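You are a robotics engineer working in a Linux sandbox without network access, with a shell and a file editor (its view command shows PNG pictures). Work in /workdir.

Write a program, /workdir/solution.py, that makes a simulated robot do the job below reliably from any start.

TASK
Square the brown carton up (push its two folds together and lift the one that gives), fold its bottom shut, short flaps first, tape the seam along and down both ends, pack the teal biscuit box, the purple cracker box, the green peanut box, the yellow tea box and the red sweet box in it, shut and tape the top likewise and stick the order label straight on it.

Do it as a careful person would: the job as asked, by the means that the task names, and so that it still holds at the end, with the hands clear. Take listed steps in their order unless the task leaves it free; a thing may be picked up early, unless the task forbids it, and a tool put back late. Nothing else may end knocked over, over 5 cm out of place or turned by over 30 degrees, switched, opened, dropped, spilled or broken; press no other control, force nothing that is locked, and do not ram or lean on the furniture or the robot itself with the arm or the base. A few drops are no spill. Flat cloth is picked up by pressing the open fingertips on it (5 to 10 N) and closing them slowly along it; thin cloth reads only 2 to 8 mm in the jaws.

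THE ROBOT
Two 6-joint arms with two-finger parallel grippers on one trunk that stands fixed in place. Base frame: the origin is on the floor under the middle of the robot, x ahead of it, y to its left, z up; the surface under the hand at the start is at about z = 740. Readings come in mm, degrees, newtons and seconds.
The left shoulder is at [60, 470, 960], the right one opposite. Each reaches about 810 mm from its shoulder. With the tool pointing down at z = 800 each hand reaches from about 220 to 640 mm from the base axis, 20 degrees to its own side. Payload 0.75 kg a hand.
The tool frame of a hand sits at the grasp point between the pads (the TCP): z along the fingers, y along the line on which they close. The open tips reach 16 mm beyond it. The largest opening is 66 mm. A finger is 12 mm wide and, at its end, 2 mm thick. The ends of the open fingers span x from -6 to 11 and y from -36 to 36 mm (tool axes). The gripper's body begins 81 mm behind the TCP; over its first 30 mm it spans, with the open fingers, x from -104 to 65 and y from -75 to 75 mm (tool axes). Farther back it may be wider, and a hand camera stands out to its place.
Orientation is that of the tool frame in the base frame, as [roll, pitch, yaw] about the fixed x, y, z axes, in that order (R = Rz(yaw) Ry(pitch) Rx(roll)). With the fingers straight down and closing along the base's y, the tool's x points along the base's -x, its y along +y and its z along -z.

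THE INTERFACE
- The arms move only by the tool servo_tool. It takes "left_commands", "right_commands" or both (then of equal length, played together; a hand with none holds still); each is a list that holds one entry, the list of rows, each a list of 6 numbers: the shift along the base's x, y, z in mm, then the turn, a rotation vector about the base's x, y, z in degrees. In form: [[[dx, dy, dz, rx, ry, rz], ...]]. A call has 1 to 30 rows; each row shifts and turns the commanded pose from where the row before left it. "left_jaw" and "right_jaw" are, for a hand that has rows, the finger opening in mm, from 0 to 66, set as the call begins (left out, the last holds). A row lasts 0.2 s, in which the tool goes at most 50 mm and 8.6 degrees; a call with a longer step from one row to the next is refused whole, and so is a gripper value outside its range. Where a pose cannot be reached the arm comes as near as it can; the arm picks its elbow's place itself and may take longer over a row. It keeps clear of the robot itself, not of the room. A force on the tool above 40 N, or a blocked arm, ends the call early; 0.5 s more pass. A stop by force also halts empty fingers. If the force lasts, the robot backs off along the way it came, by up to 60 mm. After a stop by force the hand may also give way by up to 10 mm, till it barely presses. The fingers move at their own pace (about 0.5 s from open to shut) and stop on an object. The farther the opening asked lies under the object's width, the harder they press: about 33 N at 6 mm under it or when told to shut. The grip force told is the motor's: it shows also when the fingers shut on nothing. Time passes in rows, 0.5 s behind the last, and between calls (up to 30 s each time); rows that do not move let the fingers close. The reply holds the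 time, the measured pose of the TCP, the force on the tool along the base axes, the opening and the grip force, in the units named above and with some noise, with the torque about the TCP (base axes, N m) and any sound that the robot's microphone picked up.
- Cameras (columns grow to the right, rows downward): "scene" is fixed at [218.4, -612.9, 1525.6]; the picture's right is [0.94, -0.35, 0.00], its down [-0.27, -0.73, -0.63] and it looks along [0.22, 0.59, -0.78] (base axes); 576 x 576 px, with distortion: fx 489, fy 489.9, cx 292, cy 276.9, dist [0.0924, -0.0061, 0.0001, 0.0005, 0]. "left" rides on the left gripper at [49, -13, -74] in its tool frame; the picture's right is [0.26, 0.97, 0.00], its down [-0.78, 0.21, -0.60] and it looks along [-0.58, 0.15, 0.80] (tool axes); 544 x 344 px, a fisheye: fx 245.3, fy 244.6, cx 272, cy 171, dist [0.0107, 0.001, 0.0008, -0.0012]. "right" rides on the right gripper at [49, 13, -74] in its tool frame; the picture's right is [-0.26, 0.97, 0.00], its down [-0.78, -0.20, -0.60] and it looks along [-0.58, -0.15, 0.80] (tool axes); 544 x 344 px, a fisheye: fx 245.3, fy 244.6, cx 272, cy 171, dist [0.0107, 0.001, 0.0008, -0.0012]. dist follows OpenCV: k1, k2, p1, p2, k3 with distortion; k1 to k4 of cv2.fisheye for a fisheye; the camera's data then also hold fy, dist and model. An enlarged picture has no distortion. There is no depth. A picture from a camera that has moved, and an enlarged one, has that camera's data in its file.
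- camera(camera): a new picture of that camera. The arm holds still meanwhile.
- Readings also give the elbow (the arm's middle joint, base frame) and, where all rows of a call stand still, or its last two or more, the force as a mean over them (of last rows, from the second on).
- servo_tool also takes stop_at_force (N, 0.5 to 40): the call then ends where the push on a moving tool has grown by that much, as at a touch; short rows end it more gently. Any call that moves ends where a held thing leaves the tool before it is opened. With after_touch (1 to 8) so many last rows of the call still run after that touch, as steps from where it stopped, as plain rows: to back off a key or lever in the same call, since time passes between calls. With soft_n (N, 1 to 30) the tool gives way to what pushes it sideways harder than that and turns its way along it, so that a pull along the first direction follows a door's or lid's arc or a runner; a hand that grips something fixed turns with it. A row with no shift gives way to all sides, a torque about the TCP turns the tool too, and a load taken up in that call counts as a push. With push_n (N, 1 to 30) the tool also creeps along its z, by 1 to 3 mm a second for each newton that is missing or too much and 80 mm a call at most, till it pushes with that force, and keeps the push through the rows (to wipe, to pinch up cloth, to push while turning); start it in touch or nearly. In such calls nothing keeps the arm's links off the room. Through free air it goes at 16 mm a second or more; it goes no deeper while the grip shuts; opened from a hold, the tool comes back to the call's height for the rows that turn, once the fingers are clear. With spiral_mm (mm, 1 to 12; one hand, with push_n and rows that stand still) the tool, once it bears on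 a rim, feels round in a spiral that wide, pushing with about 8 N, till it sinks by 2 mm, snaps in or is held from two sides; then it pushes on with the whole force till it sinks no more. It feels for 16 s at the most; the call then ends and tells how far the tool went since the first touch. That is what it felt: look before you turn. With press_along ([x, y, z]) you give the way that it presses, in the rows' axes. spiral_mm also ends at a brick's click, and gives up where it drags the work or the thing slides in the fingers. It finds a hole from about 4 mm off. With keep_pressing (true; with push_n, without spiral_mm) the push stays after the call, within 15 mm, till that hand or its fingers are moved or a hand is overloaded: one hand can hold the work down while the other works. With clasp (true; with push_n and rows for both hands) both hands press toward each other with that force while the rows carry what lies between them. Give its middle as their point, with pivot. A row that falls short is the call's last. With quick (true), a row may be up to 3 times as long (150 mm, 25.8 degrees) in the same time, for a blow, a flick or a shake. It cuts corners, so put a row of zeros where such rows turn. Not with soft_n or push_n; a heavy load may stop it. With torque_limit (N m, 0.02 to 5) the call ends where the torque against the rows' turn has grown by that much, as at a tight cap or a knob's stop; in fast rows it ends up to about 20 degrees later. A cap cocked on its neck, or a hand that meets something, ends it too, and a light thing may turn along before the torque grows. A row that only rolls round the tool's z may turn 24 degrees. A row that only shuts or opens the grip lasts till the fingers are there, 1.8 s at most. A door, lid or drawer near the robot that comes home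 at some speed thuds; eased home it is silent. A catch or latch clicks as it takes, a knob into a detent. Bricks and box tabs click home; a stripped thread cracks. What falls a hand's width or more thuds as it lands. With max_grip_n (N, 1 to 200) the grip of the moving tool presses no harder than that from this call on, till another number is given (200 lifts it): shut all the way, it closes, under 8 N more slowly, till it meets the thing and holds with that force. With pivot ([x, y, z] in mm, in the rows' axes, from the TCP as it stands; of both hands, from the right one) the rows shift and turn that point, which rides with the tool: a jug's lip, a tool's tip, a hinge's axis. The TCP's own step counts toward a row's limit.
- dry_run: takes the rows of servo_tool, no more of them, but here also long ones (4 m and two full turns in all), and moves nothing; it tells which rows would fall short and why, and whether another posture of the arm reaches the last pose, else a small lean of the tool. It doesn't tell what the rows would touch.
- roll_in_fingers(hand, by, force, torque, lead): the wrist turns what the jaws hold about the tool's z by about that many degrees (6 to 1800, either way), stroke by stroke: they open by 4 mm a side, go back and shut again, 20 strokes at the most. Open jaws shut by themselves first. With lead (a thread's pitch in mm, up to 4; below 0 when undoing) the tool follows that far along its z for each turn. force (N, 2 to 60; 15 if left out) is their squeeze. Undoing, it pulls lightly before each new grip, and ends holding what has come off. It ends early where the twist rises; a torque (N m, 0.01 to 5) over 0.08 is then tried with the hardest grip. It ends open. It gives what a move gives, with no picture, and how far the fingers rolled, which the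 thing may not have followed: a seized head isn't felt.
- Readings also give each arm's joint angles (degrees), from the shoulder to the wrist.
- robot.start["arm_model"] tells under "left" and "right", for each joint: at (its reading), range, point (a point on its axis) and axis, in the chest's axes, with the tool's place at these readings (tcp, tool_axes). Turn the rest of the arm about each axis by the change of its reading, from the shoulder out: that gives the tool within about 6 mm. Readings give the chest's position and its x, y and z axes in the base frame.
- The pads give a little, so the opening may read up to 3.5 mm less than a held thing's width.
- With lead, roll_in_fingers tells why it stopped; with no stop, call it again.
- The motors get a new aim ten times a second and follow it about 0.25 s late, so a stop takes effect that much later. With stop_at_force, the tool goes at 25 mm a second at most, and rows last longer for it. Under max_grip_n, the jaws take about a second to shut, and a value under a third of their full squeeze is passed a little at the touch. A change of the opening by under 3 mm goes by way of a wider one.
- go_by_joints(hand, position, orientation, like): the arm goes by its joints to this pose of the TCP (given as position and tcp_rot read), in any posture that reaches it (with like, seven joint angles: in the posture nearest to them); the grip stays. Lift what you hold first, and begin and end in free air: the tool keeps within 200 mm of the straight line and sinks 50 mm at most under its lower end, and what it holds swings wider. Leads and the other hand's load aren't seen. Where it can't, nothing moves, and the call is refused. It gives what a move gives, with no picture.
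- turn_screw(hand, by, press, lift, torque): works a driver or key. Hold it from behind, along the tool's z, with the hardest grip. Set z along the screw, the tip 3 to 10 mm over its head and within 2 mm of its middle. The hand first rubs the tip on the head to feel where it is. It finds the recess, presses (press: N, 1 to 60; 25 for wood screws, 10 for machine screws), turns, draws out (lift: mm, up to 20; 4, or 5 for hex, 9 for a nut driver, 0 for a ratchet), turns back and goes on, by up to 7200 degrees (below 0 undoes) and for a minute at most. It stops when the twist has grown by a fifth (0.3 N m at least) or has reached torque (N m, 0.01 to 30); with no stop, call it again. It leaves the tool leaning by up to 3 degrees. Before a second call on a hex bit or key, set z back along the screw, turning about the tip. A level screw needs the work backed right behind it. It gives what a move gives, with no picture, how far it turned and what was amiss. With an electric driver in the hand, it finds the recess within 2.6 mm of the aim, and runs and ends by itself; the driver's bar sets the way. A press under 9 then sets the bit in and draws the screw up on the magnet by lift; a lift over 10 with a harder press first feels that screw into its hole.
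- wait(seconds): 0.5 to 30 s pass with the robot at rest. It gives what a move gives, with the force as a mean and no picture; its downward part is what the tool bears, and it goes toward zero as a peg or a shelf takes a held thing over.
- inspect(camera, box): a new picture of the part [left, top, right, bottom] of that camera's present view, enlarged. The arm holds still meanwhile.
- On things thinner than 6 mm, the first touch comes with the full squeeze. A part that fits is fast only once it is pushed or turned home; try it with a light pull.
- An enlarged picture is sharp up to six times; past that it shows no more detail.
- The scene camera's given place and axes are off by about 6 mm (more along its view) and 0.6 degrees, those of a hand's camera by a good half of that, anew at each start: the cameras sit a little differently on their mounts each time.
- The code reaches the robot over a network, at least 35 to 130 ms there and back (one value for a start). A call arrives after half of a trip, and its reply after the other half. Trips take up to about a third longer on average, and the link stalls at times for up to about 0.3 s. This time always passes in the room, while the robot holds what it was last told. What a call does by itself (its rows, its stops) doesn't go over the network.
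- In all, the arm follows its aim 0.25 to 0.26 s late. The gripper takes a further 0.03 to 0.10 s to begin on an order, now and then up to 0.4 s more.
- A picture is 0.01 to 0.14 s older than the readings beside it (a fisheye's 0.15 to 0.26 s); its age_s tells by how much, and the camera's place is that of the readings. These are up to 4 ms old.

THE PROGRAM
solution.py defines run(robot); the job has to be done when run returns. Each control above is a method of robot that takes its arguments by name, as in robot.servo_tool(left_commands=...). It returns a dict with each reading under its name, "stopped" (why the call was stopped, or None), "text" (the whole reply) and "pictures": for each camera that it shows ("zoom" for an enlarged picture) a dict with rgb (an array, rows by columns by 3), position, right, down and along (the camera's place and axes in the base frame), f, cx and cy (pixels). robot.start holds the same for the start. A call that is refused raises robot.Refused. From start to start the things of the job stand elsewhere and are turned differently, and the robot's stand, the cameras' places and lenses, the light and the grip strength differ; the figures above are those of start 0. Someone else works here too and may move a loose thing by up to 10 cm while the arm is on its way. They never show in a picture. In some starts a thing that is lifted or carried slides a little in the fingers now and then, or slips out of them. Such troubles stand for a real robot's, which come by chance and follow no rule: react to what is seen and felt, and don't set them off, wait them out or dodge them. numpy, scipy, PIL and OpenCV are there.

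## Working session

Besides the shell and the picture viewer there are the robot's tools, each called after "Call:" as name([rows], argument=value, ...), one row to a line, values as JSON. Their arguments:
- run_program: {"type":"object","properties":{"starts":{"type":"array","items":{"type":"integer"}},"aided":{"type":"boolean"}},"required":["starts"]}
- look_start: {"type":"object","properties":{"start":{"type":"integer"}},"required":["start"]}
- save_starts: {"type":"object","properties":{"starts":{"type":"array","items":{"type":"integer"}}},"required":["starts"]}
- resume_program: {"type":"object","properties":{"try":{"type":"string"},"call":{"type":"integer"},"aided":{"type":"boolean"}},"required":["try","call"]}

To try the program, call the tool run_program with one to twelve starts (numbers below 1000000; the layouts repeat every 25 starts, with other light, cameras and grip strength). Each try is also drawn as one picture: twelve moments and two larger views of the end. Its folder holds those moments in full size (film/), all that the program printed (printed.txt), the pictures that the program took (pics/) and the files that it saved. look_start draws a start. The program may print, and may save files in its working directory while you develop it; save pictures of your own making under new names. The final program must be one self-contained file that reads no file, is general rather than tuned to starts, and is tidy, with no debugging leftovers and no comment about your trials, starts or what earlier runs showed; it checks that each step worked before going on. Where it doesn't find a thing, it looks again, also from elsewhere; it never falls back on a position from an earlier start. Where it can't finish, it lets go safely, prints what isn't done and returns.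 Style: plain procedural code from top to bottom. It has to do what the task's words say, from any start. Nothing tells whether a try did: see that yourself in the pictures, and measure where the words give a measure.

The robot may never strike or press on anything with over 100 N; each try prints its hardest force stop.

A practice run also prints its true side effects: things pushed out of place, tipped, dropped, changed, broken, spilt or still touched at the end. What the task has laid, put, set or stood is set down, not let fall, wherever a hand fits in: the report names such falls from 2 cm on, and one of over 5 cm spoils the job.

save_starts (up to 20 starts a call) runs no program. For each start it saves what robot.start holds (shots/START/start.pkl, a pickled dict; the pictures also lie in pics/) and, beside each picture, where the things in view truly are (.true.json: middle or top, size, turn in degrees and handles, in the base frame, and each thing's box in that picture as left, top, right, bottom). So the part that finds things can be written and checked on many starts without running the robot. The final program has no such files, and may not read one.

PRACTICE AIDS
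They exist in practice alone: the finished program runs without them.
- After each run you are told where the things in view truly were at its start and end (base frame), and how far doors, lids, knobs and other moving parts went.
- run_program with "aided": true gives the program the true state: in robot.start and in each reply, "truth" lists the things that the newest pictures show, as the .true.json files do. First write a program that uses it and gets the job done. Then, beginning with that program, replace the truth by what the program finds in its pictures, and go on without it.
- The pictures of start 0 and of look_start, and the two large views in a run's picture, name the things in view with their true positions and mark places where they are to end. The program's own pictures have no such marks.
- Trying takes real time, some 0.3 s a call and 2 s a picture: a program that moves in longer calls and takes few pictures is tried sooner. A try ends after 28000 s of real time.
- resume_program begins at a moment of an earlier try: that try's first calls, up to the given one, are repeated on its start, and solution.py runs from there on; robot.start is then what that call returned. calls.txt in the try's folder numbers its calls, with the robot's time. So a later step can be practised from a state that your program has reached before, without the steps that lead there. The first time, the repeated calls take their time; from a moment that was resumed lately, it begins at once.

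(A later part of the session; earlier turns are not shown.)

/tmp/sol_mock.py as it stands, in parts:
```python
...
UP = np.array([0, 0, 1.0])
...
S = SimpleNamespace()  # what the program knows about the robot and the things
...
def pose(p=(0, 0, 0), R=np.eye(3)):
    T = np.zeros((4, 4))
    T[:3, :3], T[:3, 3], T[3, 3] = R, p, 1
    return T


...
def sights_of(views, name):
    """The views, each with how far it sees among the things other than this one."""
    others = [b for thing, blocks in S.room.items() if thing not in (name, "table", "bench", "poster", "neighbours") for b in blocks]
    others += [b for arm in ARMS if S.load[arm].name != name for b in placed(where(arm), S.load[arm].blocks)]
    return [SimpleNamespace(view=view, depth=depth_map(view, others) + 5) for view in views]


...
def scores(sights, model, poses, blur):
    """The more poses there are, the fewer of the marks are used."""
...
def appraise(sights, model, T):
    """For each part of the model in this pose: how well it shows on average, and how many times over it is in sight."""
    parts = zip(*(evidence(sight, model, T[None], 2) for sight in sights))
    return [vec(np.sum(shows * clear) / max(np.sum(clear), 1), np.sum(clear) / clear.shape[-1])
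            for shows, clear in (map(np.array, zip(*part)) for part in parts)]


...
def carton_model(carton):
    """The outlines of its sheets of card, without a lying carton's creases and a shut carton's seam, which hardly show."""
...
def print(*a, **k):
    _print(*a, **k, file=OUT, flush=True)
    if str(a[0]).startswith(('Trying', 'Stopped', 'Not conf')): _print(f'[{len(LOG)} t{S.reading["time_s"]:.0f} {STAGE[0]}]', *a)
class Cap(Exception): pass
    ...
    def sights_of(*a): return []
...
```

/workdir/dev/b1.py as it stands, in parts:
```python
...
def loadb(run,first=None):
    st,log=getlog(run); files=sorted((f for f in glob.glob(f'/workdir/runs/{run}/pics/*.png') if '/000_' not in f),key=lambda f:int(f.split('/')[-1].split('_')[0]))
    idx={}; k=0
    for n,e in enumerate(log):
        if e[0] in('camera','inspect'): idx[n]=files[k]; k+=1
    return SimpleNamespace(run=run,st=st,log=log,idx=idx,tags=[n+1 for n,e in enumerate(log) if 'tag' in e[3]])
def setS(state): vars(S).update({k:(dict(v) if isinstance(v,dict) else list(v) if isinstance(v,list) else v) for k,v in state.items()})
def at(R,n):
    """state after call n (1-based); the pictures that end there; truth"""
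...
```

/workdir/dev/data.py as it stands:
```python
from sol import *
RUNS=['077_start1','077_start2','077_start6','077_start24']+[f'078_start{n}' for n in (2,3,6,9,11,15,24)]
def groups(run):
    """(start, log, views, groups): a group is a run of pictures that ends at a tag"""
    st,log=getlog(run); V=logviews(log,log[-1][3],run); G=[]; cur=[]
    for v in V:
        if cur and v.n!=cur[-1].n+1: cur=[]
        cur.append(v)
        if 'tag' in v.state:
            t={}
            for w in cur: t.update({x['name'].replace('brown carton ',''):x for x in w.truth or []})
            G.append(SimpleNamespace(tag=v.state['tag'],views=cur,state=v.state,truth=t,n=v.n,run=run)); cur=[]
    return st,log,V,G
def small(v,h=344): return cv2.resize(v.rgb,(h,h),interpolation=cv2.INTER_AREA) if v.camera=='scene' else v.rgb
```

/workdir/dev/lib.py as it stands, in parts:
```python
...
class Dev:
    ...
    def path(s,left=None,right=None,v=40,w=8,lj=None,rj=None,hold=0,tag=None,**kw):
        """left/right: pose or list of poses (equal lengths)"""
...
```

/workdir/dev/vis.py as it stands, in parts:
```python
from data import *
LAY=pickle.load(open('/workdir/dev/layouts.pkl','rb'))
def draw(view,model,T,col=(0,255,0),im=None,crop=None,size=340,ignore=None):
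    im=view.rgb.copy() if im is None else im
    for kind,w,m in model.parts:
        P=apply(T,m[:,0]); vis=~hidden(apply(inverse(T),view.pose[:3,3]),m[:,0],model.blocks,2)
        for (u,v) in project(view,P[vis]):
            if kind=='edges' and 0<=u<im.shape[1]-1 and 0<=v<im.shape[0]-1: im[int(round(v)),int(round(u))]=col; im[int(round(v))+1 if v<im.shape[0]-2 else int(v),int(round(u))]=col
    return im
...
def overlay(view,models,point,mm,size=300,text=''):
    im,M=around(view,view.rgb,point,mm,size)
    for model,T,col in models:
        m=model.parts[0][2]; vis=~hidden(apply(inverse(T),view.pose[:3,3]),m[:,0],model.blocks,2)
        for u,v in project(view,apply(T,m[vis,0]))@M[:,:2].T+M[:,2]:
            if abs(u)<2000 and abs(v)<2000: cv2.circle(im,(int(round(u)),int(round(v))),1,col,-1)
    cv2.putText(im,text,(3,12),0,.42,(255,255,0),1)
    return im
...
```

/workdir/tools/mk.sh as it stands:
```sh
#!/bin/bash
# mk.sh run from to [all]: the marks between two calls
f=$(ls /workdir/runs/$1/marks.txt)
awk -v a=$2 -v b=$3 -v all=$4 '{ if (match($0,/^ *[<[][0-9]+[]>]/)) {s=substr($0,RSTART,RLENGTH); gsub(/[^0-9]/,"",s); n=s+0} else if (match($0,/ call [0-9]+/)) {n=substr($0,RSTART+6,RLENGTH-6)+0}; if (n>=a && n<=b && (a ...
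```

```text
[635 t1196 peer] Trying again: the yellow box was not found.
[658 t1244 peer] Trying again: the yellow box was not found.
[681 t1292 peer] Trying again: the yellow box was not found.
[704 t1340 peer] Trying again: the yellow box was not found.
[727 t1388 peer] Stopped: the yellow box was not found. Not done: packing the boxes, shutting and taping its top, labelling it.
end 1391.1 cpu 214 in recover

start 145: the program ran to its end; ended at 1503 s after 925 calls; force stops 0; side effects: none; picture: runs/081_start145/film.png
truly, at the start (base frame, mm): brown carton middle [407.0, 4.0, 742.0], turned -73.0 degrees; teal biscuit box middle [365.0, 171.0, 758.0], turned 0.0 degrees; brown carton inside top [360.0, -11.0, 818.0], turned -73.0 degrees; purple cracker box middle [330.0, 254.0, 760.0], turned 16.0 degrees; green peanut box middle [532.0, 234.0, 757.0], turned 44.0 degrees; yellow tea box middle [677.0, 227.0, 761.0], turned 30.0 degrees; red sweet box middle [600.0, 54.0, 753.0], turned -101.0 degrees; order label middle [633.0, -195.0, 815.0], turned -83.0 degrees; brown carton left wall middle [397.0, 38.0, 748.0], turned to 2.0 degrees (shut 90.0, open 0.0); brown carton left top flap middle [483.0, 64.0, 748.0], turned to 0.0 degrees (shut 90.0, open 0.0); brown carton front bottom flap middle [317.0, -24.0, 742.0], turned to 0.0 degrees (shut 90.0, open 0.0); brown carton left bottom flap middle [311.0, 11.0, 748.0], turned to 0.0 degrees (shut 90.0, open 0.0); brown carton back bottom flap middle [361.0, -167.0, 751.0], turned to 0.0 degrees (shut 90.0, open 0.0); brown carton front top flap middle [497.0, 31.0, 742.0], turned to 0.0 degrees (shut 90.0, open 0.0); brown carton right bottom flap middle [375.0, -199.0,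 744.0], turned to -0.0 degrees (shut 90.0, open 0.0); brown carton back wall middle [451.0, -139.0, 751.0], turned to 178.0 degrees (shut 90.0, open 0.0)
truly, at the end (base frame, mm): brown carton middle [449.0, 18.0, 797.0], turned -34.0 degrees; order label middle [633.0, -195.0, 815.0], turned -83.0 degrees; brown carton left wall middle [316.0, 16.0, 797.0], turned to 87.5 degrees (shut 90.0, open 0.0); brown carton right wall middle [501.0, -110.0, 797.0], turned to 87.5 degrees (shut 90.0, open 0.0); brown carton right top flap middle [468.0, -90.0, 849.0], turned to 90.6 degrees (shut 90.0, open 0.0); brown carton left top flap middle [348.0, -4.0, 849.0], turned to 90.4 degrees (shut 90.0, open 0.0); brown carton left bottom flap middle [348.0, -4.0, 745.0], turned to 89.7 degrees (shut 90.0, open 0.0); brown carton back top flap middle [389.0, -81.0, 853.0], turned to 90.0 degrees (shut 90.0, open 0.0); brown carton front top flap middle [427.0, -13.0, 853.0], turned to 90.3 degrees (shut 90.0, open 0.0); label feeder middle [659.0, -191.0, 777.0], turned -83.0 degrees; brown carton back wall middle [368.0, -112.0, 797.0], turned to 92.5 degrees (shut 90.0, open 0.0); brown carton front bottom flap middle [427.0, -13.0, 742.0], turned to 90.1 degrees (shut 90.0, open 0.0); red tape gun middle [444.0, -348.0, 769.0], turned 1.0 degrees; carton leaflet middle [843.0, 35.0, 873.0], turned -90.0 degrees; black parts block middle [594.0, -540.0, 752.0], turned -90.0 degrees
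truly, parts that move: brown carton left wall turns from 90 (shut) to 0 (open) degrees: 2 at the start, 2 to 92.8 on the way, 87.5 at the end; brown carton left top flap turns from 90 (shut) to 0 (open) degrees: 0 at the start, 0 to 149.6 on the way, 90.4 at the end; brown carton front bottom flap turns from 90 (shut) to 0 (open) degrees: 0 at the start, -1.4 to 90.4 on the way, 90.1 at the end; brown carton left bottom flap turns from 90 (shut) to 0 (open) degrees: 0 at the start, 0 to 155.9 on the way, 89.7 at the end; brown carton back bottom flap turns from 90 (shut) to 0 (open) degrees: 0 at the start, -6.1 to 90.4 on the way, 90 at the end; brown carton front top flap turns from 90 (shut) to 0 (open) degrees: 0 at the start, 0 to 90.4 on the way, 90.3 at the end; brown carton right bottom flap turns from 90 (shut) to 0 (open) degrees: -0 at the start, -0 to 150.7 on the way, 89.7 at the end; brown carton back wall turns from 90 (shut) to 0 (open) degrees: 178 at the start, 45 to 178 on the way, 92.5 at the end
[434 t751 slide_carton] Trying again: the carton is not where it was.
[546 t899 pick_box] Trying again: the red box is not where it was.
[555 t914 pick_box] Trying again: the red box is not where it was.
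[564 t932 pick_box] Trying again: the red box is not where it was.
[579 t958 pick_box] Trying again: the fingers missed the red box.
[591 t972 pick_box] Trying again: the red box is not where it was.
[608 t996 pick_box] Trying again: the fingers missed the red box.
[620 t1012 pick_box] Trying again: the red box is not where it was.
[633 t1032 pick_box] Trying again: the fingers missed the red box.
[858 t1394 slide_carton] Trying again: the carton is not where it was.
[881 t1431 slide_carton] Trying again: the carton is not where it was.
[904 t1468 slide_carton] Trying again: the carton is not where it was.
FAILED in slide_carton call 924 t 1503.2 Cap()

start 146: the program ran to its end; ended at 831 s after 443 calls; force stops 0; side effects: red sweet box was let fall 4 cm into its place; picture: runs/081_start146/film.png
truly, at the start (base frame, mm): brown carton middle [434.0, 50.0, 742.0], turned -90.0 degrees; teal biscuit box middle [359.0, 225.0, 758.0], turned 2.0 degrees; brown carton inside top [384.0, 50.0, 818.0], turned -90.0 degrees; purple cracker box middle [364.0, 305.0, 760.0], turned -2.0 degrees; green peanut box middle [668.0, 220.0, 757.0], turned 57.0 degrees; yellow tea box middle [504.0, 305.0, 761.0], turned 2.0 degrees; red sweet box middle [667.0, 115.0, 753.0], turned 4.0 degrees; order label middle [649.0, -145.0, 815.0], turned -90.0 degrees; brown carton back bottom flap middle [340.0, -100.0, 751.0], turned to 0.0 degrees (shut 90.0, open 0.0); brown carton front bottom flap middle [340.0, 50.0, 742.0], turned to 0.0 degrees (shut 90.0, open 0.0); brown carton back wall middle [434.0, -100.0, 751.0], turned to 178.0 degrees (shut 90.0, open 0.0); brown carton right bottom flap middle [344.0, -135.0, 744.0], turned to -0.0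 degrees (shut 90.0, open 0.0); brown carton left bottom flap middle [344.0, 85.0, 748.0], turned to 0.0 degrees (shut 90.0, open 0.0); brown carton right wall middle [434.0, -135.0, 744.0], turned to 2.0 degrees (shut 90.0, open 0.0); brown carton left wall middle [434.0, 85.0, 748.0], turned to 2.0 degrees (shut 90.0, open 0.0); brown carton back top flap middle [528.0, -100.0, 751.0], turned to 0.0 degrees (shut 90.0, open 0.0)
truly, at the end (base frame, mm): brown carton middle [456.0, -21.0, 797.0], turned -102.0 degrees; teal biscuit box middle [374.0, -91.0, 765.0], turned 169.0 degrees; brown carton inside top [381.0, -5.0, 748.0], turned -102.0 degrees; purple cracker box middle [399.0, 19.0, 766.0], turned -13.0 degrees; green peanut box middle [657.0, 267.0, 757.0], turned 19.0 degrees; yellow tea box middle [423.0, 68.0, 768.0], turned -14.0 degrees; red sweet box middle [407.0, -39.0, 759.0], turned -12.0 degrees; order label middle [649.0, -145.0, 815.0], turned -90.0 degrees; brown carton right top flap middle [358.0, -117.0, 887.0], turned to 0.0 degrees (shut 90.0, open 0.0); brown carton right wall middle [357.0, -117.0, 797.0], turned to 88.1 degrees (shut 90.0, open 0.0); brown carton back top flap middle [305.0, 6.0, 891.0], turned to 0.0 degrees (shut 90.0, open 0.0); blue towel middle [386.0, -545.0, 767.0], its own corners [[467.0, -512.0, 768.0], [392.0, -566.0, 752.0], [437.0, -632.0, 756.0], [357.0, -468.0, 748.0]], 21% lying open; white tray middle [389.0, -540.0, 754.0], turned -90.0 degrees; red tape gun middle [474.0, -315.0, 769.0], turned 3.0 degrees; brown carton left top flap middle [403.0, 102.0, 887.0], turned to -0.0 degrees (shut 90.0, open 0.0); brown carton right bottom flap middle [364.0, -79.0, 745.0], turned to 89.8 degrees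 (shut 90.0, open 0.0)
truly, parts that move: brown carton back bottom flap turns from 90 (shut) to 0 (open) degrees: 0 at the start, -4.7 to 90.3 on the way, 90.1 at the end; brown carton front bottom flap turns from 90 (shut) to 0 (open) degrees: 0 at the start, 0 to 90.3 on the way, 90.1 at the end; brown carton back wall turns from 90 (shut) to 0 (open) degrees: 178 at the start, 45 to 178 on the way, 91.9 at the end; brown carton right bottom flap turns from 90 (shut) to 0 (open) degrees: -0 at the start, -0 to 150.8 on the way, 89.8 at the end; brown carton left bottom flap turns from 90 (shut) to 0 (open) degrees: 0 at the start, 0 to 149.9 on the way, 89.8 at the end; brown carton right wall turns from 90 (shut) to 0 (open) degrees: 2 at the start, 2 to 135 on the way, 88.1 at the end; brown carton left wall turns from 90 (shut) to 0 (open) degrees: 2 at the start, 2 to 91.9 on the way, 88.1 at the end; brown carton back top flap turns from 90 (shut) to 0 (open) degrees: 0 at the start, -0.6 to 5.5 on the way, 0 at the end
[414 t716 best_place] Trying again: there is no good place for the carton.
[416 t725 best_place] Trying again: there is no good place for the carton.
[418 t733 best_place] Trying again: there is no good place for the carton.
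[420 t741 best_place] Trying again: there is no good place for the carton.
[422 t749 best_place] Trying again: there is no good place for the carton.
[424 t757 best_place] Trying again: there is no good place for the carton.
[426 t766 best_place] Trying again: there is no good place for the carton.
[428 t774 best_place] Trying again: there is no good place for the carton.
[430 t782 best_place] Trying again: there is no good place for the carton.
[432 t790 best_place] Trying again: there is no good place for the carton.
[434 t798 best_place] Trying again: there is no good place for the carton.
[436 t806 best_place] Trying again: there is no good place for the carton.
[438 t814 best_place] Trying again: there is no good place for the carton.
[440 t823 best_place] Stopped: there is no good place for the carton. Not done: packing the boxes, shutting and taping its top, labelling it.
end 830.9 cpu 226 in recover

start 147: the program ran to its end; ended at 1038 s after 579 calls; force stops 4, the hardest at 40 N; side effects: none; picture: runs/081_start147/film.png
truly, at the start (base frame, mm): brown carton middle [377.0, 65.0, 742.0], turned -86.0 degrees; teal biscuit box middle [378.0, 231.0, 758.0], turned -5.0 degrees; brown carton inside top [328.0, 61.0, 818.0], turned -86.0 degrees; purple cracker box middle [378.0, 304.0, 760.0], turned 4.0 degrees; green peanut box middle [512.0, 245.0, 757.0], turned 8.0 degrees; yellow tea box middle [625.0, 290.0, 761.0], turned -154.0 degrees; red sweet box middle [668.0, 145.0, 753.0], turned 130.0 degrees; order label middle [618.0, -134.0, 815.0], turned -91.0 degrees; brown carton back bottom flap middle [295.0, -92.0, 751.0], turned to 0.0 degrees (shut 90.0, open 0.0); brown carton back wall middle [389.0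, -84.0, 751.0], turned to 178.0 degrees (shut 90.0, open 0.0); brown carton front bottom flap middle [284.0, 58.0, 742.0], turned to 0.0 degrees (shut 90.0, open 0.0); brown carton left bottom flap middle [285.0, 93.0, 748.0], turned to 0.0 degrees (shut 90.0, open 0.0); brown carton left wall middle [374.0, 100.0, 748.0], turned to 2.0 degrees (shut 90.0, open 0.0); brown carton back top flap middle [482.0, -77.0, 751.0], turned to 0.0 degrees (shut 90.0, open 0.0); brown carton front top flap middle [471.0, 73.0, 742.0], turned to 0.0 degrees (shut 90.0, open 0.0); brown carton left top flap middle [464.0, 107.0, 748.0], turned to 0.0 degrees (shut 90.0, open 0.0)
truly, at the end (base frame, mm): brown carton middle [424.0, -29.0, 797.0], turned -43.0 degrees; order label middle [618.0, -134.0, 815.0], turned -91.0 degrees; blue towel middle [385.0, -545.0, 767.0], its own corners [[467.0, -512.0, 768.0], [392.0, -566.0, 752.0], [437.0, -632.0, 756.0], [357.0, -468.0, 748.0]], 21% lying open; white tray middle [389.0, -540.0, 754.0], turned -90.0 degrees; red tape gun middle [422.0, -293.0, 769.0], turned -1.0 degrees; brown carton back wall middle [325.0, -146.0, 797.0], turned to 92.4 degrees (shut 90.0, open 0.0); brown carton back top flap middle [351.0, -118.0, 853.0], turned to 90.1 degrees (shut 90.0, open 0.0); yellow collar middle [547.0, -463.0, 762.0], turned 90.0 degrees; brown carton right top flap middle [428.0, -138.0, 849.0], turned to 90.6 degrees (shut 90.0, open 0.0); red ticket holder middle [572.0, -518.0, 766.0], turned 180.0 degrees; brown carton left wall middle [292.0, -12.0, 797.0], turned to 87.6 degrees (shut 90.0, open 0.0); silver stem middle [600.0, -462.0, 796.0], turned 90.0 degrees; brown carton right wall middle [457.0, -163.0, 797.0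], turned to 87.6 degrees (shut 90.0, open 0.0); brown carton left top flap middle [321.0, -36.0, 847.0], turned to 92.5 degrees (shut 90.0, open 0.0); black parts block middle [594.0, -490.0, 752.0], turned -90.0 degrees; silver foot middle [564.0, -605.0, 761.0], turned 90.0 degrees
truly, parts that move: brown carton back bottom flap turns from 90 (shut) to 0 (open) degrees: 0 at the start, -7.2 to 90.5 on the way, 90 at the end; brown carton back wall turns from 90 (shut) to 0 (open) degrees: 178 at the start, 45 to 178 on the way, 92.4 at the end; brown carton front bottom flap turns from 90 (shut) to 0 (open) degrees: 0 at the start, 0 to 90.4 on the way, 90 at the end; brown carton left bottom flap turns from 90 (shut) to 0 (open) degrees: 0 at the start, 0 to 156 on the way, 89.7 at the end; brown carton left wall turns from 90 (shut) to 0 (open) degrees: 2 at the start, 2 to 90.5 on the way, 87.6 at the end; brown carton back top flap turns from 90 (shut) to 0 (open) degrees: 0 at the start, -1.3 to 90.4 on the way, 90.1 at the end; brown carton front top flap turns from 90 (shut) to 0 (open) degrees: 0 at the start, 0 to 90.4 on the way, 90.4 at the end; brown carton left top flap turns from 90 (shut) to 0 (open) degrees: 0 at the start, 0 to 152.8 on the way, 92.5 at the end
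[550 t984 tape_seam] Trying again: the right arm was stopped: stopped in row 1 (right hand): the force on the tool passed its limit at 40 N (the readings are from after the stop); the commanded pose is now the measured one.
[554 t991 put_gun_back] Trying again: the right arm was stopped: stopped in row 3 (right hand): the force on the tool passed its limit at 40 N (the readings are from after the stop); the commanded pose is now the measured one.
[558 t998 put_gun_back] Trying again: the right arm was stopped: stopped in row 3 (right hand): the force on the tool passed its limit at 40 N (the readings are from after the stop); the commanded pose is now the measured one.
[562 t1005 put_gun_back] Stopped: the right arm was stopped: stopped in row 3 (right hand): the force on the tool passed its limit at 40 N (the readings are from after the stop); the commanded pose is now the measured one. Not done: shutting and taping its top, labelling it.
end 1037.5 cpu 117 in put_gun_back

start 149: the program ran to its end; ended at 1113 s after 602 calls; force stops 0; side effects: tape gun is still touched; tape gun does not stay where it was left; picture: runs/081_start149/film.png
truly, at the start (base frame, mm): brown carton middle [364.0, -19.0, 742.0], turned -70.0 degrees; teal biscuit box middle [341.0, 154.0, 758.0], turned 7.0 degrees; brown carton inside top [317.0, -36.0, 818.0], turned -70.0 degrees; purple cracker box middle [356.0, 260.0, 760.0], turned -9.0 degrees; green peanut box middle [518.0, 176.0, 757.0], turned 12.0 degrees; yellow tea box middle [475.0, 263.0, 761.0], turned -90.0 degrees; red sweet box middle [567.0, 47.0, 753.0], turned 31.0 degrees; order label middle [634.0, -106.0, 815.0], turned -97.0 degrees; brown carton front bottom flap middle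 [276.0, -51.0, 742.0], turned to 0.0 degrees (shut 90.0, open 0.0); brown carton back bottom flap middle [326.0, -192.0, 751.0], turned to 0.0 degrees (shut 90.0, open 0.0); brown carton back wall middle [414.0, -160.0, 751.0], turned to 178.0 degrees (shut 90.0, open 0.0); brown carton left bottom flap middle [267.0, -16.0, 748.0], turned to 0.0 degrees (shut 90.0, open 0.0); brown carton left wall middle [352.0, 14.0, 748.0], turned to 2.0 degrees (shut 90.0, open 0.0); brown carton front top flap middle [452.0, 12.0, 742.0], turned to 0.0 degrees (shut 90.0, open 0.0); brown carton back top flap middle [503.0, -129.0, 751.0], turned to 0.0 degrees (shut 90.0, open 0.0); brown carton left top flap middle [437.0, 44.0, 748.0], turned to 0.0 degrees (shut 90.0, open 0.0)
truly, at the end (base frame, mm): brown carton middle [426.0, 24.0, 797.0], turned -36.0 degrees; purple cracker box middle [364.0, -16.0, 766.0], turned 53.0 degrees; red sweet box middle [402.0, -17.0, 796.0], turned 55.0 degrees; order label middle [634.0, -106.0, 815.0], turned -97.0 degrees; red tape gun middle [593.0, -379.0, 1156.0], turned 15.0 degrees; brown carton left top flap middle [324.0, 5.0, 850.0], turned to 88.3 degrees (shut 90.0, open 0.0); brown carton back top flap middle [357.0, -77.0, 876.0], turned to 53.3 degrees (shut 90.0, open 0.0); brown carton front top flap middle [408.0, 0.0, 876.0], turned to 53.3 degrees (shut 90.0, open 0.0); brown carton left wall middle [292.0, 27.0, 797.0], turned to 88.4 degrees (shut 90.0, open 0.0); brown carton right top flap middle [442.0, -83.0, 847.0], turned to 92.5 degrees (shut 90.0, open 0.0); brown carton back wall middle [339.0, -102.0, 797.0], turned to 91.6 degrees (shut 90.0, open 0.0); silver stem middle [600.0, -512.0, 796.0], turned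 90.0 degrees; brown carton left bottom flap middle [324.0, 5.0, 745.0], turned to 89.8 degrees (shut 90.0, open 0.0); yellow collar middle [547.0, -513.0, 762.0], turned 90.0 degrees; red ticket holder middle [572.0, -568.0, 766.0], turned 180.0 degrees; brown carton right wall middle [473.0, -105.0, 797.0], turned to 88.4 degrees (shut 90.0, open 0.0)
truly, parts that move: brown carton front bottom flap turns from 90 (shut) to 0 (open) degrees: 0 at the start, 0 to 90.4 on the way, 90.1 at the end; brown carton back bottom flap turns from 90 (shut) to 0 (open) degrees: 0 at the start, -8.8 to 90.4 on the way, 90 at the end; brown carton back wall turns from 90 (shut) to 0 (open) degrees: 178 at the start, 45 to 178 on the way, 91.6 at the end; brown carton left bottom flap turns from 90 (shut) to 0 (open) degrees: 0 at the start, 0 to 157.1 on the way, 89.8 at the end; brown carton left wall turns from 90 (shut) to 0 (open) degrees: 2 at the start, 2 to 92.6 on the way, 88.4 at the end; brown carton front top flap turns from 90 (shut) to 0 (open) degrees: 0 at the start, 0 to 90.4 on the way, 53.3 at the end; brown carton back top flap turns from 90 (shut) to 0 (open) degrees: 0 at the start, -1.1 to 90.4 on the way, 53.3 at the end; brown carton left top flap turns from 90 (shut) to 0 (open) degrees: 0 at the start, 0 to 141.4 on the way, 88.3 at the end
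[291 t609 pick_box] Trying again: the fingers missed the teal box.
[384 t746 pick_box] Trying again: the teal box slipped in the fingers.
[517 t980 slide_carton] Trying again: the carton is not where it was.
[580 t1085 tape_seam] Trying again: the robot refused: it found no way there; nothing moved.
[584 t1092 put_gun_back] Trying again: the robot refused: it found no way there; nothing moved.
[588 t1099 put_gun_back] Trying again: the robot refused: it found no way there; nothing moved.
[592 t1106 put_gun_back] Stopped: the robot refused: it found no way there; nothing moved. Not done: shutting and taping its top, labelling it.
end 1112.6 cpu 169 in put_gun_back

start 129: the program ran to its end; ended at 1291 s after 745 calls; force stops 0; side effects: none; picture: runs/081_start129/film.png
truly, at the start (base frame, mm): brown carton middle [434.0, 100.0, 742.0], turned -90.0 degrees; teal biscuit box middle [359.0, 275.0, 758.0], turned 2.0 degrees; brown carton inside top [384.0, 100.0, 818.0], turned -90.0 degrees; purple cracker box middle [364.0, 355.0, 760.0], turned -2.0 degrees; green peanut box middle [639.0, 344.0, 757.0], turned -152.0 degrees; yellow tea box middle [481.0, 369.0, 761.0], turned -87.0 degrees; red sweet box middle [689.0, 211.0, 753.0], turned 157.0 degrees; order label middle [649.0, -95.0, 815.0], turned -90.0 degrees; brown carton back bottom flap middle [340.0, -50.0, 751.0], turned to 0.0 degrees (shut 90.0, open 0.0); brown carton front bottom flap middle [340.0, 100.0, 742.0], turned to 0.0 degrees (shut 90.0, open 0.0); brown carton left bottom flap middle [344.0, 135.0, 748.0], turned to 0.0 degrees (shut 90.0, open 0.0); brown carton back wall middle [434.0, -50.0, 751.0], turned to 178.0 degrees (shut 90.0, open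 0.0); brown carton left wall middle [434.0, 135.0, 748.0], turned to 2.0 degrees (shut 90.0, open 0.0); brown carton left top flap middle [524.0, 135.0, 748.0], turned to 0.0 degrees (shut 90.0, open 0.0); brown carton back top flap middle [528.0, -50.0, 751.0], turned to 0.0 degrees (shut 90.0, open 0.0); brown carton front top flap middle [528.0, 100.0, 742.0], turned to 0.0 degrees (shut 90.0, open 0.0)
truly, at the end (base frame, mm): brown carton middle [503.0, 119.0, 797.0], turned -82.0 degrees; order label middle [393.0, 103.0, 855.0], turned 9.0 degrees; blue towel middle [385.0, -495.0, 767.0], its own corners [[467.0, -462.0, 768.0], [392.0, -516.0, 752.0], [437.0, -582.0, 756.0], [357.0, -418.0, 748.0]], 21% lying open; white tray middle [389.0, -490.0, 754.0], turned -90.0 degrees; brown carton left top flap middle [418.0, 179.0, 848.0], turned to 92.4 degrees (shut 90.0, open 0.0); brown carton left wall middle [411.0, 216.0, 797.0], turned to 87.8 degrees (shut 90.0, open 0.0); brown carton back top flap middle [390.0, 97.0, 853.0], turned to 90.3 degrees (shut 90.0, open 0.0); brown carton back wall middle [352.0, 92.0, 797.0], turned to 92.2 degrees (shut 90.0, open 0.0); yellow collar middle [547.0, -413.0, 762.0], turned 90.0 degrees; brown carton front top flap middle [465.0, 114.0, 853.0], turned to 90.3 degrees (shut 90.0, open 0.0); brown carton left bottom flap middle [418.0, 179.0, 745.0], turned to 89.7 degrees (shut 90.0, open 0.0); red tape gun middle [483.0, -263.0, 769.0], turned 7.0 degrees; red ticket holder middle [572.0, -468.0, 766.0], turned 180.0 degrees; silver stem middle [600.0, -412.0, 796.0], turned 90.0 degrees; brown carton back bottom flap middle [390.0, 97.0, 742.0], turned to 90.0 degrees (shut 90.0, open 0.0); brown carton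 right top flap middle [437.0, 32.0, 849.0], turned to 90.4 degrees (shut 90.0, open 0.0)
truly, parts that move: brown carton back bottom flap turns from 90 (shut) to 0 (open) degrees: 0 at the start, -5.8 to 90.4 on the way, 90 at the end; brown carton front bottom flap turns from 90 (shut) to 0 (open) degrees: 0 at the start, 0 to 90.4 on the way, 90 at the end; brown carton left bottom flap turns from 90 (shut) to 0 (open) degrees: 0 at the start, 0 to 155.3 on the way, 89.7 at the end; brown carton back wall turns from 90 (shut) to 0 (open) degrees: 178 at the start, 45 to 178 on the way, 92.2 at the end; brown carton left wall turns from 90 (shut) to 0 (open) degrees: 2 at the start, 2 to 90.8 on the way, 87.8 at the end; brown carton left top flap turns from 90 (shut) to 0 (open) degrees: 0 at the start, 0 to 152.8 on the way, 92.4 at the end; brown carton back top flap turns from 90 (shut) to 0 (open) degrees: 0 at the start, -0.9 to 90.4 on the way, 90.3 at the end; brown carton front top flap turns from 90 (shut) to 0 (open) degrees: 0 at the start, 0 to 90.4 on the way, 90.3 at the end
[605 t1078 slide_carton] Trying again: the arms were stopped: out of reach.
[628 t1116 slide_carton] Trying again: the arms were stopped: out of reach.
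[653 t1154 slide_carton] Trying again: the arms were stopped: out of reach.
end 1291.0 cpu 220 in smooth_label

start 130: the program ran to its end; ended at 1223 s after 442 calls; force stops 0; side effects: none; picture: runs/081_start130/film.png
truly, at the start (base frame, mm): brown carton middle [396.0, -32.0, 742.0], turned -100.0 degrees; teal biscuit box middle [389.0, 160.0, 758.0], turned 6.0 degrees; brown carton inside top [347.0, -23.0, 818.0], turned -100.0 degrees; purple cracker box middle [345.0, 254.0, 760.0], turned 7.0 degrees; green peanut box middle [648.0, 76.0, 757.0], turned -133.0 degrees; yellow tea box middle [648.0, 248.0, 761.0], turned -89.0 degrees; red sweet box middle [528.0, 206.0, 753.0], turned 63.0 degrees; order label middle [629.0, -179.0, 815.0], turned -106.0 degrees; brown carton front bottom flap middle [303.0, -16.0, 742.0], turned to 0.0 degrees (shut 90.0, open 0.0); brown carton left bottom flap middle [313.0, 18.0, 748.0], turned to 0.0 degrees (shut 90.0, open 0.0); brown carton back bottom flap middle [277.0, -163.0, 751.0], turned to 0.0 degrees (shut 90.0, open 0.0); brown carton left wall middle [402.0, 2.0, 748.0], turned to 2.0 degrees (shut 90.0, open 0.0); brown carton back wall middle [369.0, -180.0, 751.0], turned to 178.0 degrees (shut 90.0, open 0.0); brown carton left top flap middle [491.0, -13.0, 748.0], turned to 0.0 degrees (shut 90.0, open 0.0); brown carton front top flap middle [488.0, -49.0, 742.0], turned to 0.0 degrees (shut 90.0, open 0.0); brown carton back top flap middle [462.0, -196.0, 751.0], turned to 0.0 degrees (shut 90.0, open 0.0)
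truly, at the end (base frame, mm): brown carton middle [480.0, 84.0, 797.0], turned -68.0 degrees; teal biscuit box middle [385.0, 129.0, 765.0], turned 20.0 degrees; brown carton inside top [409.0, 55.0, 748.0], turned -68.0 degrees; purple cracker box middle [450.0, -24.0, 767.0], turned 24.0 degrees; green peanut box middle [563.0, 162.0, 757.0], turned -133.0 degrees; yellow tea box middle [420.0, 84.0, 767.0], turned 20.0 degrees; red sweet box middle [528.0, 206.0, 753.0], turned 63.0 degrees; order label middle [629.0, -179.0, 815.0], turned -106.0 degrees; blue towel middle [385.0, -595.0, 767.0], its own corners [[467.0, -562.0, 768.0], [392.0, -616.0, 752.0], [437.0, -682.0, 756.0], [357.0, -518.0, 748.0]], 21% lying open; white tray middle [389.0, -590.0, 754.0], turned -90.0 degrees; yellow collar middle [547.0, -513.0, 762.0], turned 90.0 degrees; silver stem middle [600.0, -512.0, 796.0], turned 90.0 degrees; red ticket holder middle [572.0, -568.0, 766.0], turned 180.0 degrees
truly, parts that move: brown carton front bottom flap turns from 90 (shut) to 0 (open) degrees: 0 at the start, -0.3 to 90.4 on the way, 90.2 at the end; brown carton left bottom flap turns from 90 (shut) to 0 (open) degrees: 0 at the start, 0 to 154.3 on the way, 89.9 at the end; brown carton back bottom flap turns from 90 (shut) to 0 (open) degrees: 0 at the start, -16.4 to 90.4 on the way, 90.2 at the end; brown carton left wall turns from 90 (shut) to 0 (open) degrees: 2 at the start, 2 to 92.6 on the way, 87.5 at the end; brown carton back wall turns from 90 (shut) to 0 (open) degrees: 178 at the start, 45 to 178 on the way, 92.5 at the end; brown carton left top flap turns from 90 (shut) to 0 (open) degrees: 0 at the start, 0 to 0 on the way, 0 at the end; brown carton front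 top flap turns from 90 (shut) to 0 (open) degrees: 0 at the start, 0 to 2.1 on the way, 1.2 at the end; brown carton back top flap turns from 90 (shut) to 0 (open) degrees: 0 at the start, -0.3 to 3.7 on the way, 1.1 at the end
[275 t564 pick_box] Trying again: the left hand cannot get at the yellow box.
[412 t801 best_place] Trying again: there is no good place for the carton.
[417 t842 best_place] Trying again: there is no good place for the carton.
[419 t874 best_place] Trying again: there is no good place for the carton.
[421 t906 best_place] Trying again: there is no good place for the carton.
[423 t937 best_place] Trying again: there is no good place for the carton.
[425 t969 best_place] Trying again: there is no good place for the carton.
[427 t1001 best_place] Trying again: there is no good place for the carton.
[429 t1032 best_place] Trying again: there is no good place for the carton.
[431 t1064 best_place] Trying again: there is no good place for the carton.
[433 t1096 best_place] Trying again: there is no good place for the carton.
[435 t1128 best_place] Trying again: there is no good place for the carton.
[437 t1159 best_place] Trying again: there is no good place for the carton.
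[439 t1191 best_place] Stopped: there is no good place for the carton. Not done: packing the boxes, shutting and taping its top, labelling it.
end 1222.5 cpu 4699 in recover

start 132: the program ran to its end; ended at 1503 s after 885 calls; force stops 1, the hardest at 40 N; side effects: none; picture: runs/081_start132/film.png
truly, at the start (base frame, mm): brown carton middle [413.0, -13.0, 742.0], turned -86.0 degrees; teal biscuit box middle [335.0, 173.0, 758.0], turned -3.0 degrees; brown carton inside top [363.0, -16.0, 818.0], turned -86.0 degrees; purple cracker box middle [362.0, 275.0, 760.0], turned -2.0 degrees; green peanut box middle [498.0, 191.0, 757.0], turned 152.0 degrees; yellow tea box middle [671.0, 126.0, 761.0], turned 123.0 degrees; red sweet box middle [597.0, 271.0, 753.0], turned -180.0 degrees; order label middle [622.0, -222.0, 815.0], turned -89.0 degrees; brown carton front bottom flap middle [319.0, -19.0, 742.0], turned to 0.0 degrees (shut 90.0, open 0.0); brown carton left bottom flap middle [321.0, 16.0, 748.0], turned to 0.0 degrees (shut 90.0, open 0.0); brown carton back bottom flap middle [329.0, -168.0, 751.0], turned to 0.0 degrees (shut 90.0, open 0.0); brown carton right bottom flap middle [335.0, -203.0, 744.0], turned to -0.0 degrees (shut 90.0, open 0.0); brown carton left wall middle [411.0, 22.0, 748.0], turned to 2.0 degrees (shut 90.0, open 0.0); brown carton back wall middle [422.0, -162.0, 751.0], turned to 178.0 degrees (shut 90.0, open 0.0); brown carton right wall middle [425.0, -198.0, 744.0], turned to 2.0 degrees (shut 90.0, open 0.0); brown carton left top flap middle [500.0, 28.0, 748.0], turned to 0.0 degrees (shut 90.0, open 0.0)
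truly, at the end (base frame, mm): brown carton middle [456.0, -15.0, 797.0], turned -39.0 degrees; order label middle [622.0, -222.0, 815.0], turned -89.0 degrees; blue towel middle [385.0, -595.0, 767.0], its own corners [[467.0, -562.0, 768.0], [392.0, -616.0, 752.0], [437.0, -682.0, 756.0], [357.0, -518.0, 748.0]], 21% lying open; white tray middle [389.0, -590.0, 754.0], turned -90.0 degrees; yellow collar middle [547.0, -513.0, 762.0], turned 90.0 degrees
truly, parts that move: brown carton front bottom flap turns from 90 (shut) to 0 (open) degrees: 0 at the start, 0 to 90.4 on the way, 90 at the end; brown carton left bottom flap turns from 90 (shut) to 0 (open) degrees: 0 at the start, 0 to 153.5 on the way, 89.7 at the end; brown carton back bottom flap turns from 90 (shut) to 0 (open) degrees: 0 at the start, -9 to 90.4 on the way, 90 at the end; brown carton right bottom flap turns from 90 (shut) to 0 (open) degrees: -0 at the start, -0 to 153.9 on the way, 89.7 at the end; brown carton left wall turns from 90 (shut) to 0 (open) degrees: 2 at the start, 2 to 91 on the way, 87.5 at the end; brown carton back wall turns from 90 (shut) to 0 (open) degrees: 178 at the start, 45 to 178 on the way, 92.5 at the end; brown carton right wall turns from 90 (shut) to 0 (open) degrees: 2 at the start, 2 to 135 on the way, 87.5 at the end; brown carton left top flap turns from 90 (shut) to 0 (open) degrees: 0 at the start, 0 to 144 on the way, 90 at the end
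[190 t371 tape_seam] Trying again: the carton is not where it was.
[405 t745 put_box] Trying again: the robot refused: it found no way there; nothing moved.
[427 t777 put_box] Trying again: the robot refused: it found no way there; nothing moved.
[450 t807 put_box] Trying again: the robot refused: it found no way there; nothing moved.
[470 t837 put_box] Trying again: the robot refused: it found no way there; nothing moved.
solution.py:2719: UserWarning: Optimal rotation is not uniquely or poorly defined for the given sets of vectors.
  R = Rotation.align_vectors(b - b.mean(0), a - a.mean(0))[0].as_matrix()
FAILED in put_gun_back call 880 t 1503.1 Cap()
```

```bash
cd /workdir && tools/mk.sh 081_start141 405 470 | cut -c1-190; echo; tools/mk.sh 081_start145 425 470 | grep -A3 -B1 slide | cut -c1-190;  tools/mk.sh 081_start145 840 885 | cut -c1-190; echo; tools/mk.sh 081_start149 505 540 | cut -c1-190
```

```text
  <410> carton sl ok [68, 67, 68] 0.45/0.5 0.95/0.5 [371. -12.] h86 legs 0 [0, 0, 0, 0] moved -0,-1,0 err 0,-1,-0.8 TRUE h87 legs 0 [1, 0, 0, 1] 0.8s
  <420> carton sl ok [70, 70, 70] 0.45/0.6 0.93/0.6 [371. -12.] h86 legs 0 [0, 0, 0, 0] moved 0,0,0 err 0,-1,-0.8 TRUE h87 legs 0 [1, 0, 0, 1] 0.8s
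  <423> carton s ok [104, 28, 34] 0.52/0.6 0.95/0.5 [371. -12.] h86 legs 0 [0, 0, 0, 0] moved 0,0,0 err 1,-1,-0.6 TRUE h87 legs 0 [1, 0, 0, 0] 0.5s
== best_place [] call 423 t 756 cpu 116
   -> [395. -30.] 148
== slide_carton [] call 423 t 756 cpu 121
  <434> carton slr ok [41, 76, 85] 0.52/0.5 0.90/0.4 [352.  86.] h93 legs 0 [0, 0, 0, 0] moved -19,98,7 err -18,98,6.8 TRUE h87 legs 0 [1, 0, 0, 0] 0.9s
Trying again: the carton is not where it was.
== recover [] call 434 t 776 cpu 122
  <447> carton s ok [103, 27, 34] 0.52/0.6 0.95/0.5 [371. -12.] h86 legs 0 [0, 0, 0, 0] moved 0,0,0 err 1,-1,-0.6 TRUE h87 legs 0 [1, 0, 0, 0] 0.6s
  <448> carton s ok [103, 29, 35] 0.52/0.6 0.95/0.5 [371. -12.] h86 legs 0 [0, 0, 0, 0] moved 0,0,0 err 1,-1,-0.6 TRUE h87 legs 0 [1, 0, 0, 0] 0.6s
== best_place [] call 448 t 800 cpu 124
   -> [395. -30.] 148
== slide_carton [] call 448 t 800 cpu 129
  <459> carton slr ok [40, 74, 85] 0.52/0.5 0.89/0.3 [351.  89.] h93 legs 0 [0, 0, 0, 0] moved -20,101,7 err -20,101,6.9 TRUE h87 legs 0 [1, 0, 0, 0] 0.9s
Trying again: the carton is not where it was.
== recover [] call 459 t 819 cpu 130

== peer [] call 844 t 1370 cpu 164
  <851> carton sr ok [122, 122, 122] 0.47/1.0 0.99/0.6 [402. -44.] h147 legs 0 [90, 90, 90, 90] moved 0,0,0 err -7,3,0.3 TRUE h147 legs 0 [91, 90, 90, 0] 0.8s
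== best_place [] call 851 t 1379 cpu 165
   -> [415. -30.] 110
== slide_carton [] call 851 t 1379 cpu 168
  <858> carton sl ok [30, 59, 70] 0.53/0.4 0.95/0.3 [ 345. -131.] h145 legs 0 [90, 90, 90, 90] moved -57,-86,-2 err -63,-84,-1.6 TRUE h146 legs 0 [91, 90, 90, 90] 0.7s
Trying again: the carton is not where it was.
== recover [] call 858 t 1394 cpu 169
  <871> carton sr ok [102, 102, 102] 0.44/0.9 0.99/0.5 [403. -45.] h149 legs 0 [90, 90, 90, 90] moved 1,-0,2 err -6,3,2.1 TRUE h147 legs 0 [91, 90, 90, 0] 0.8s
  <874> carton sr ok [101, 100, 101] 0.44/0.9 0.99/0.5 [402. -44.] h147 legs 0 [90, 90, 90, 90] moved -2,0,-2 err -7,3,0.4 TRUE h147 legs 0 [91, 90, 90, 0] 0.8s
== best_place [] call 874 t 1415 cpu 171
   -> [415. -30.] 110
== slide_carton [] call 874 t 1415 cpu 174
  <881> carton sl ok [31, 67, 72] 0.48/0.6 0.95/0.3 [433.   2.] h146 legs 0 [90, 90, 90, 90] moved 31,47,-1 err 25,49,-0.5 TRUE h146 legs 0 [91, 90, 90, 90] 0.8s
Trying again: the carton is not where it was.
== recover [] call 881 t 1431 cpu 176

  <507> carton sr ok [92, 92, 93, 78, 83] 0.46/0.7 0.94/0.6 [397. -28.] h144 legs 0 [90, 90, 0, 0] moved -1,1,-1 err 5,-1,-1.6 TRUE h146 legs 0 [92, 85, 0, 1] 1.0s
== best_place [] call 507 t 955 cpu 155
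   -> [395. -10.] 148
== slide_carton [] call 507 t 955 cpu 160
  <517> carton slr ok [123, 120, 133] 0.44/1.1 0.94/0.8 [395. -36.] h150 legs 0 [90, 90, 0, 0] moved -2,-8,6 err 2,-9,4.7 TRUE h145 legs 0 [92, 85, 0, 0] 0.9s
Trying again: the carton is not where it was.
== recover [] call 517 t 980 cpu 162
  <528> carton s ok [80, 80, 80] 0.44/0.7 0.98/0.5 [399. -28.] h145 legs 0 [90, 90, 0, 0] moved 2,-0,1 err 7,-1,-2.3 TRUE h147 legs 0 [0, 0, 0, 0] 0.5s
  <529> carton s ok [77, 77, 77] 0.44/0.7 0.98/0.5 [398. -28.] h145 legs 0 [90, 90, 0, 0] moved -1,1,0 err 6,-1,-2.3 TRUE h147 legs 0 [0, 0, 0, 0] 0.6s
== fold_long_flap [2] call 529 t 1002 cpu 163
  <533> carton s ok [80, 80, 80] 0.45/0.6 0.98/0.5 [398. -28.] h145 legs 0 [90, 90, 0, 0] moved 0,0,0 err 6,-1,-0.8 TRUE h146 legs 0 [92, 85, 0, 1] 0.6s
  <540> carton s ok [87, 87, 88, 65, 87, 88] 0.47/0.7 0.96/0.4 [393. -32.] h145 legs 0 [90, 90, 52, 0] moved -5,-5,0 err 5,-1,-1.1 TRUE h146 legs 0 [92, 85, 52, 1] 1.0s
== fold_long_flap [3] call 540 t 1023 cpu 165
```

```bash
cd /workdir && cat > /tmp/v1.py <<'EOF'
import sys; sys.path.insert(0,'/workdir/dev')
from b1 import *
from vis import overlay
ims=[]
for run,n in (('081_start141',434),('081_start145',858),('081_start149',517)):
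    R=loadb(run); V=at(R,n); found=S.carton; before=R.log[n-2][3]['carton']
    for v in V:
        ms=[(carton_model(before),before.pose,(0,255,0)),(carton_model(found),found.pose,(255,0,0))]
        if v.camera=='scene': ims.append(overlay(v,ms,before.pose[:3,3]+UP*80,620,340,f'{run[-3:]} {v.camera}'))
        else:
            from vis import draw
            im=draw(v,*ms[0]); im=draw(v,*ms[1],im=im); ims.append(cv2.resize(im,(490,310)))
    while len(ims)%3: ims.append(np.zeros((10,10,3),np.uint8))
    setS(R.log[n-2][3]); si=sights_of(V,'carton')
    for c in (before,found):
        print(run,[ (np.round(appraise([s],carton_model(c),c.pose)[0],2), round(scores([s],carton_model(c),c.pose[None],1)[0])) for s in si])
put(ims,3)
EOF
timeout 300 python3 /tmp/v1.py
```

```text
081_start141 [(array([0.5, 0.1]), 18), (array([0.3, 0.1]), 5), (array([0.3, 0.1]), 2)]
081_start141 [(array([0.5, 0.1]), 18), (array([0.3, 0.1]), 5), (array([0.3, 0.1]), 2)]
081_start145 [(array([0.4, 0.1]), 12), (array([0.5, 0.1]), 17)]
081_start145 [(array([0.4, 0.1]), 12), (array([0.5, 0.1]), 17)]
081_start149 [(array([0.5, 0.5]), 93), (array([0.3, 0.2]), 14), (array([0.2, 0.1]), -7)]
081_start149 [(array([0.5, 0.5]), 93), (array([0.3, 0.2]), 14), (array([0.2, 0.1]), -7)]
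```

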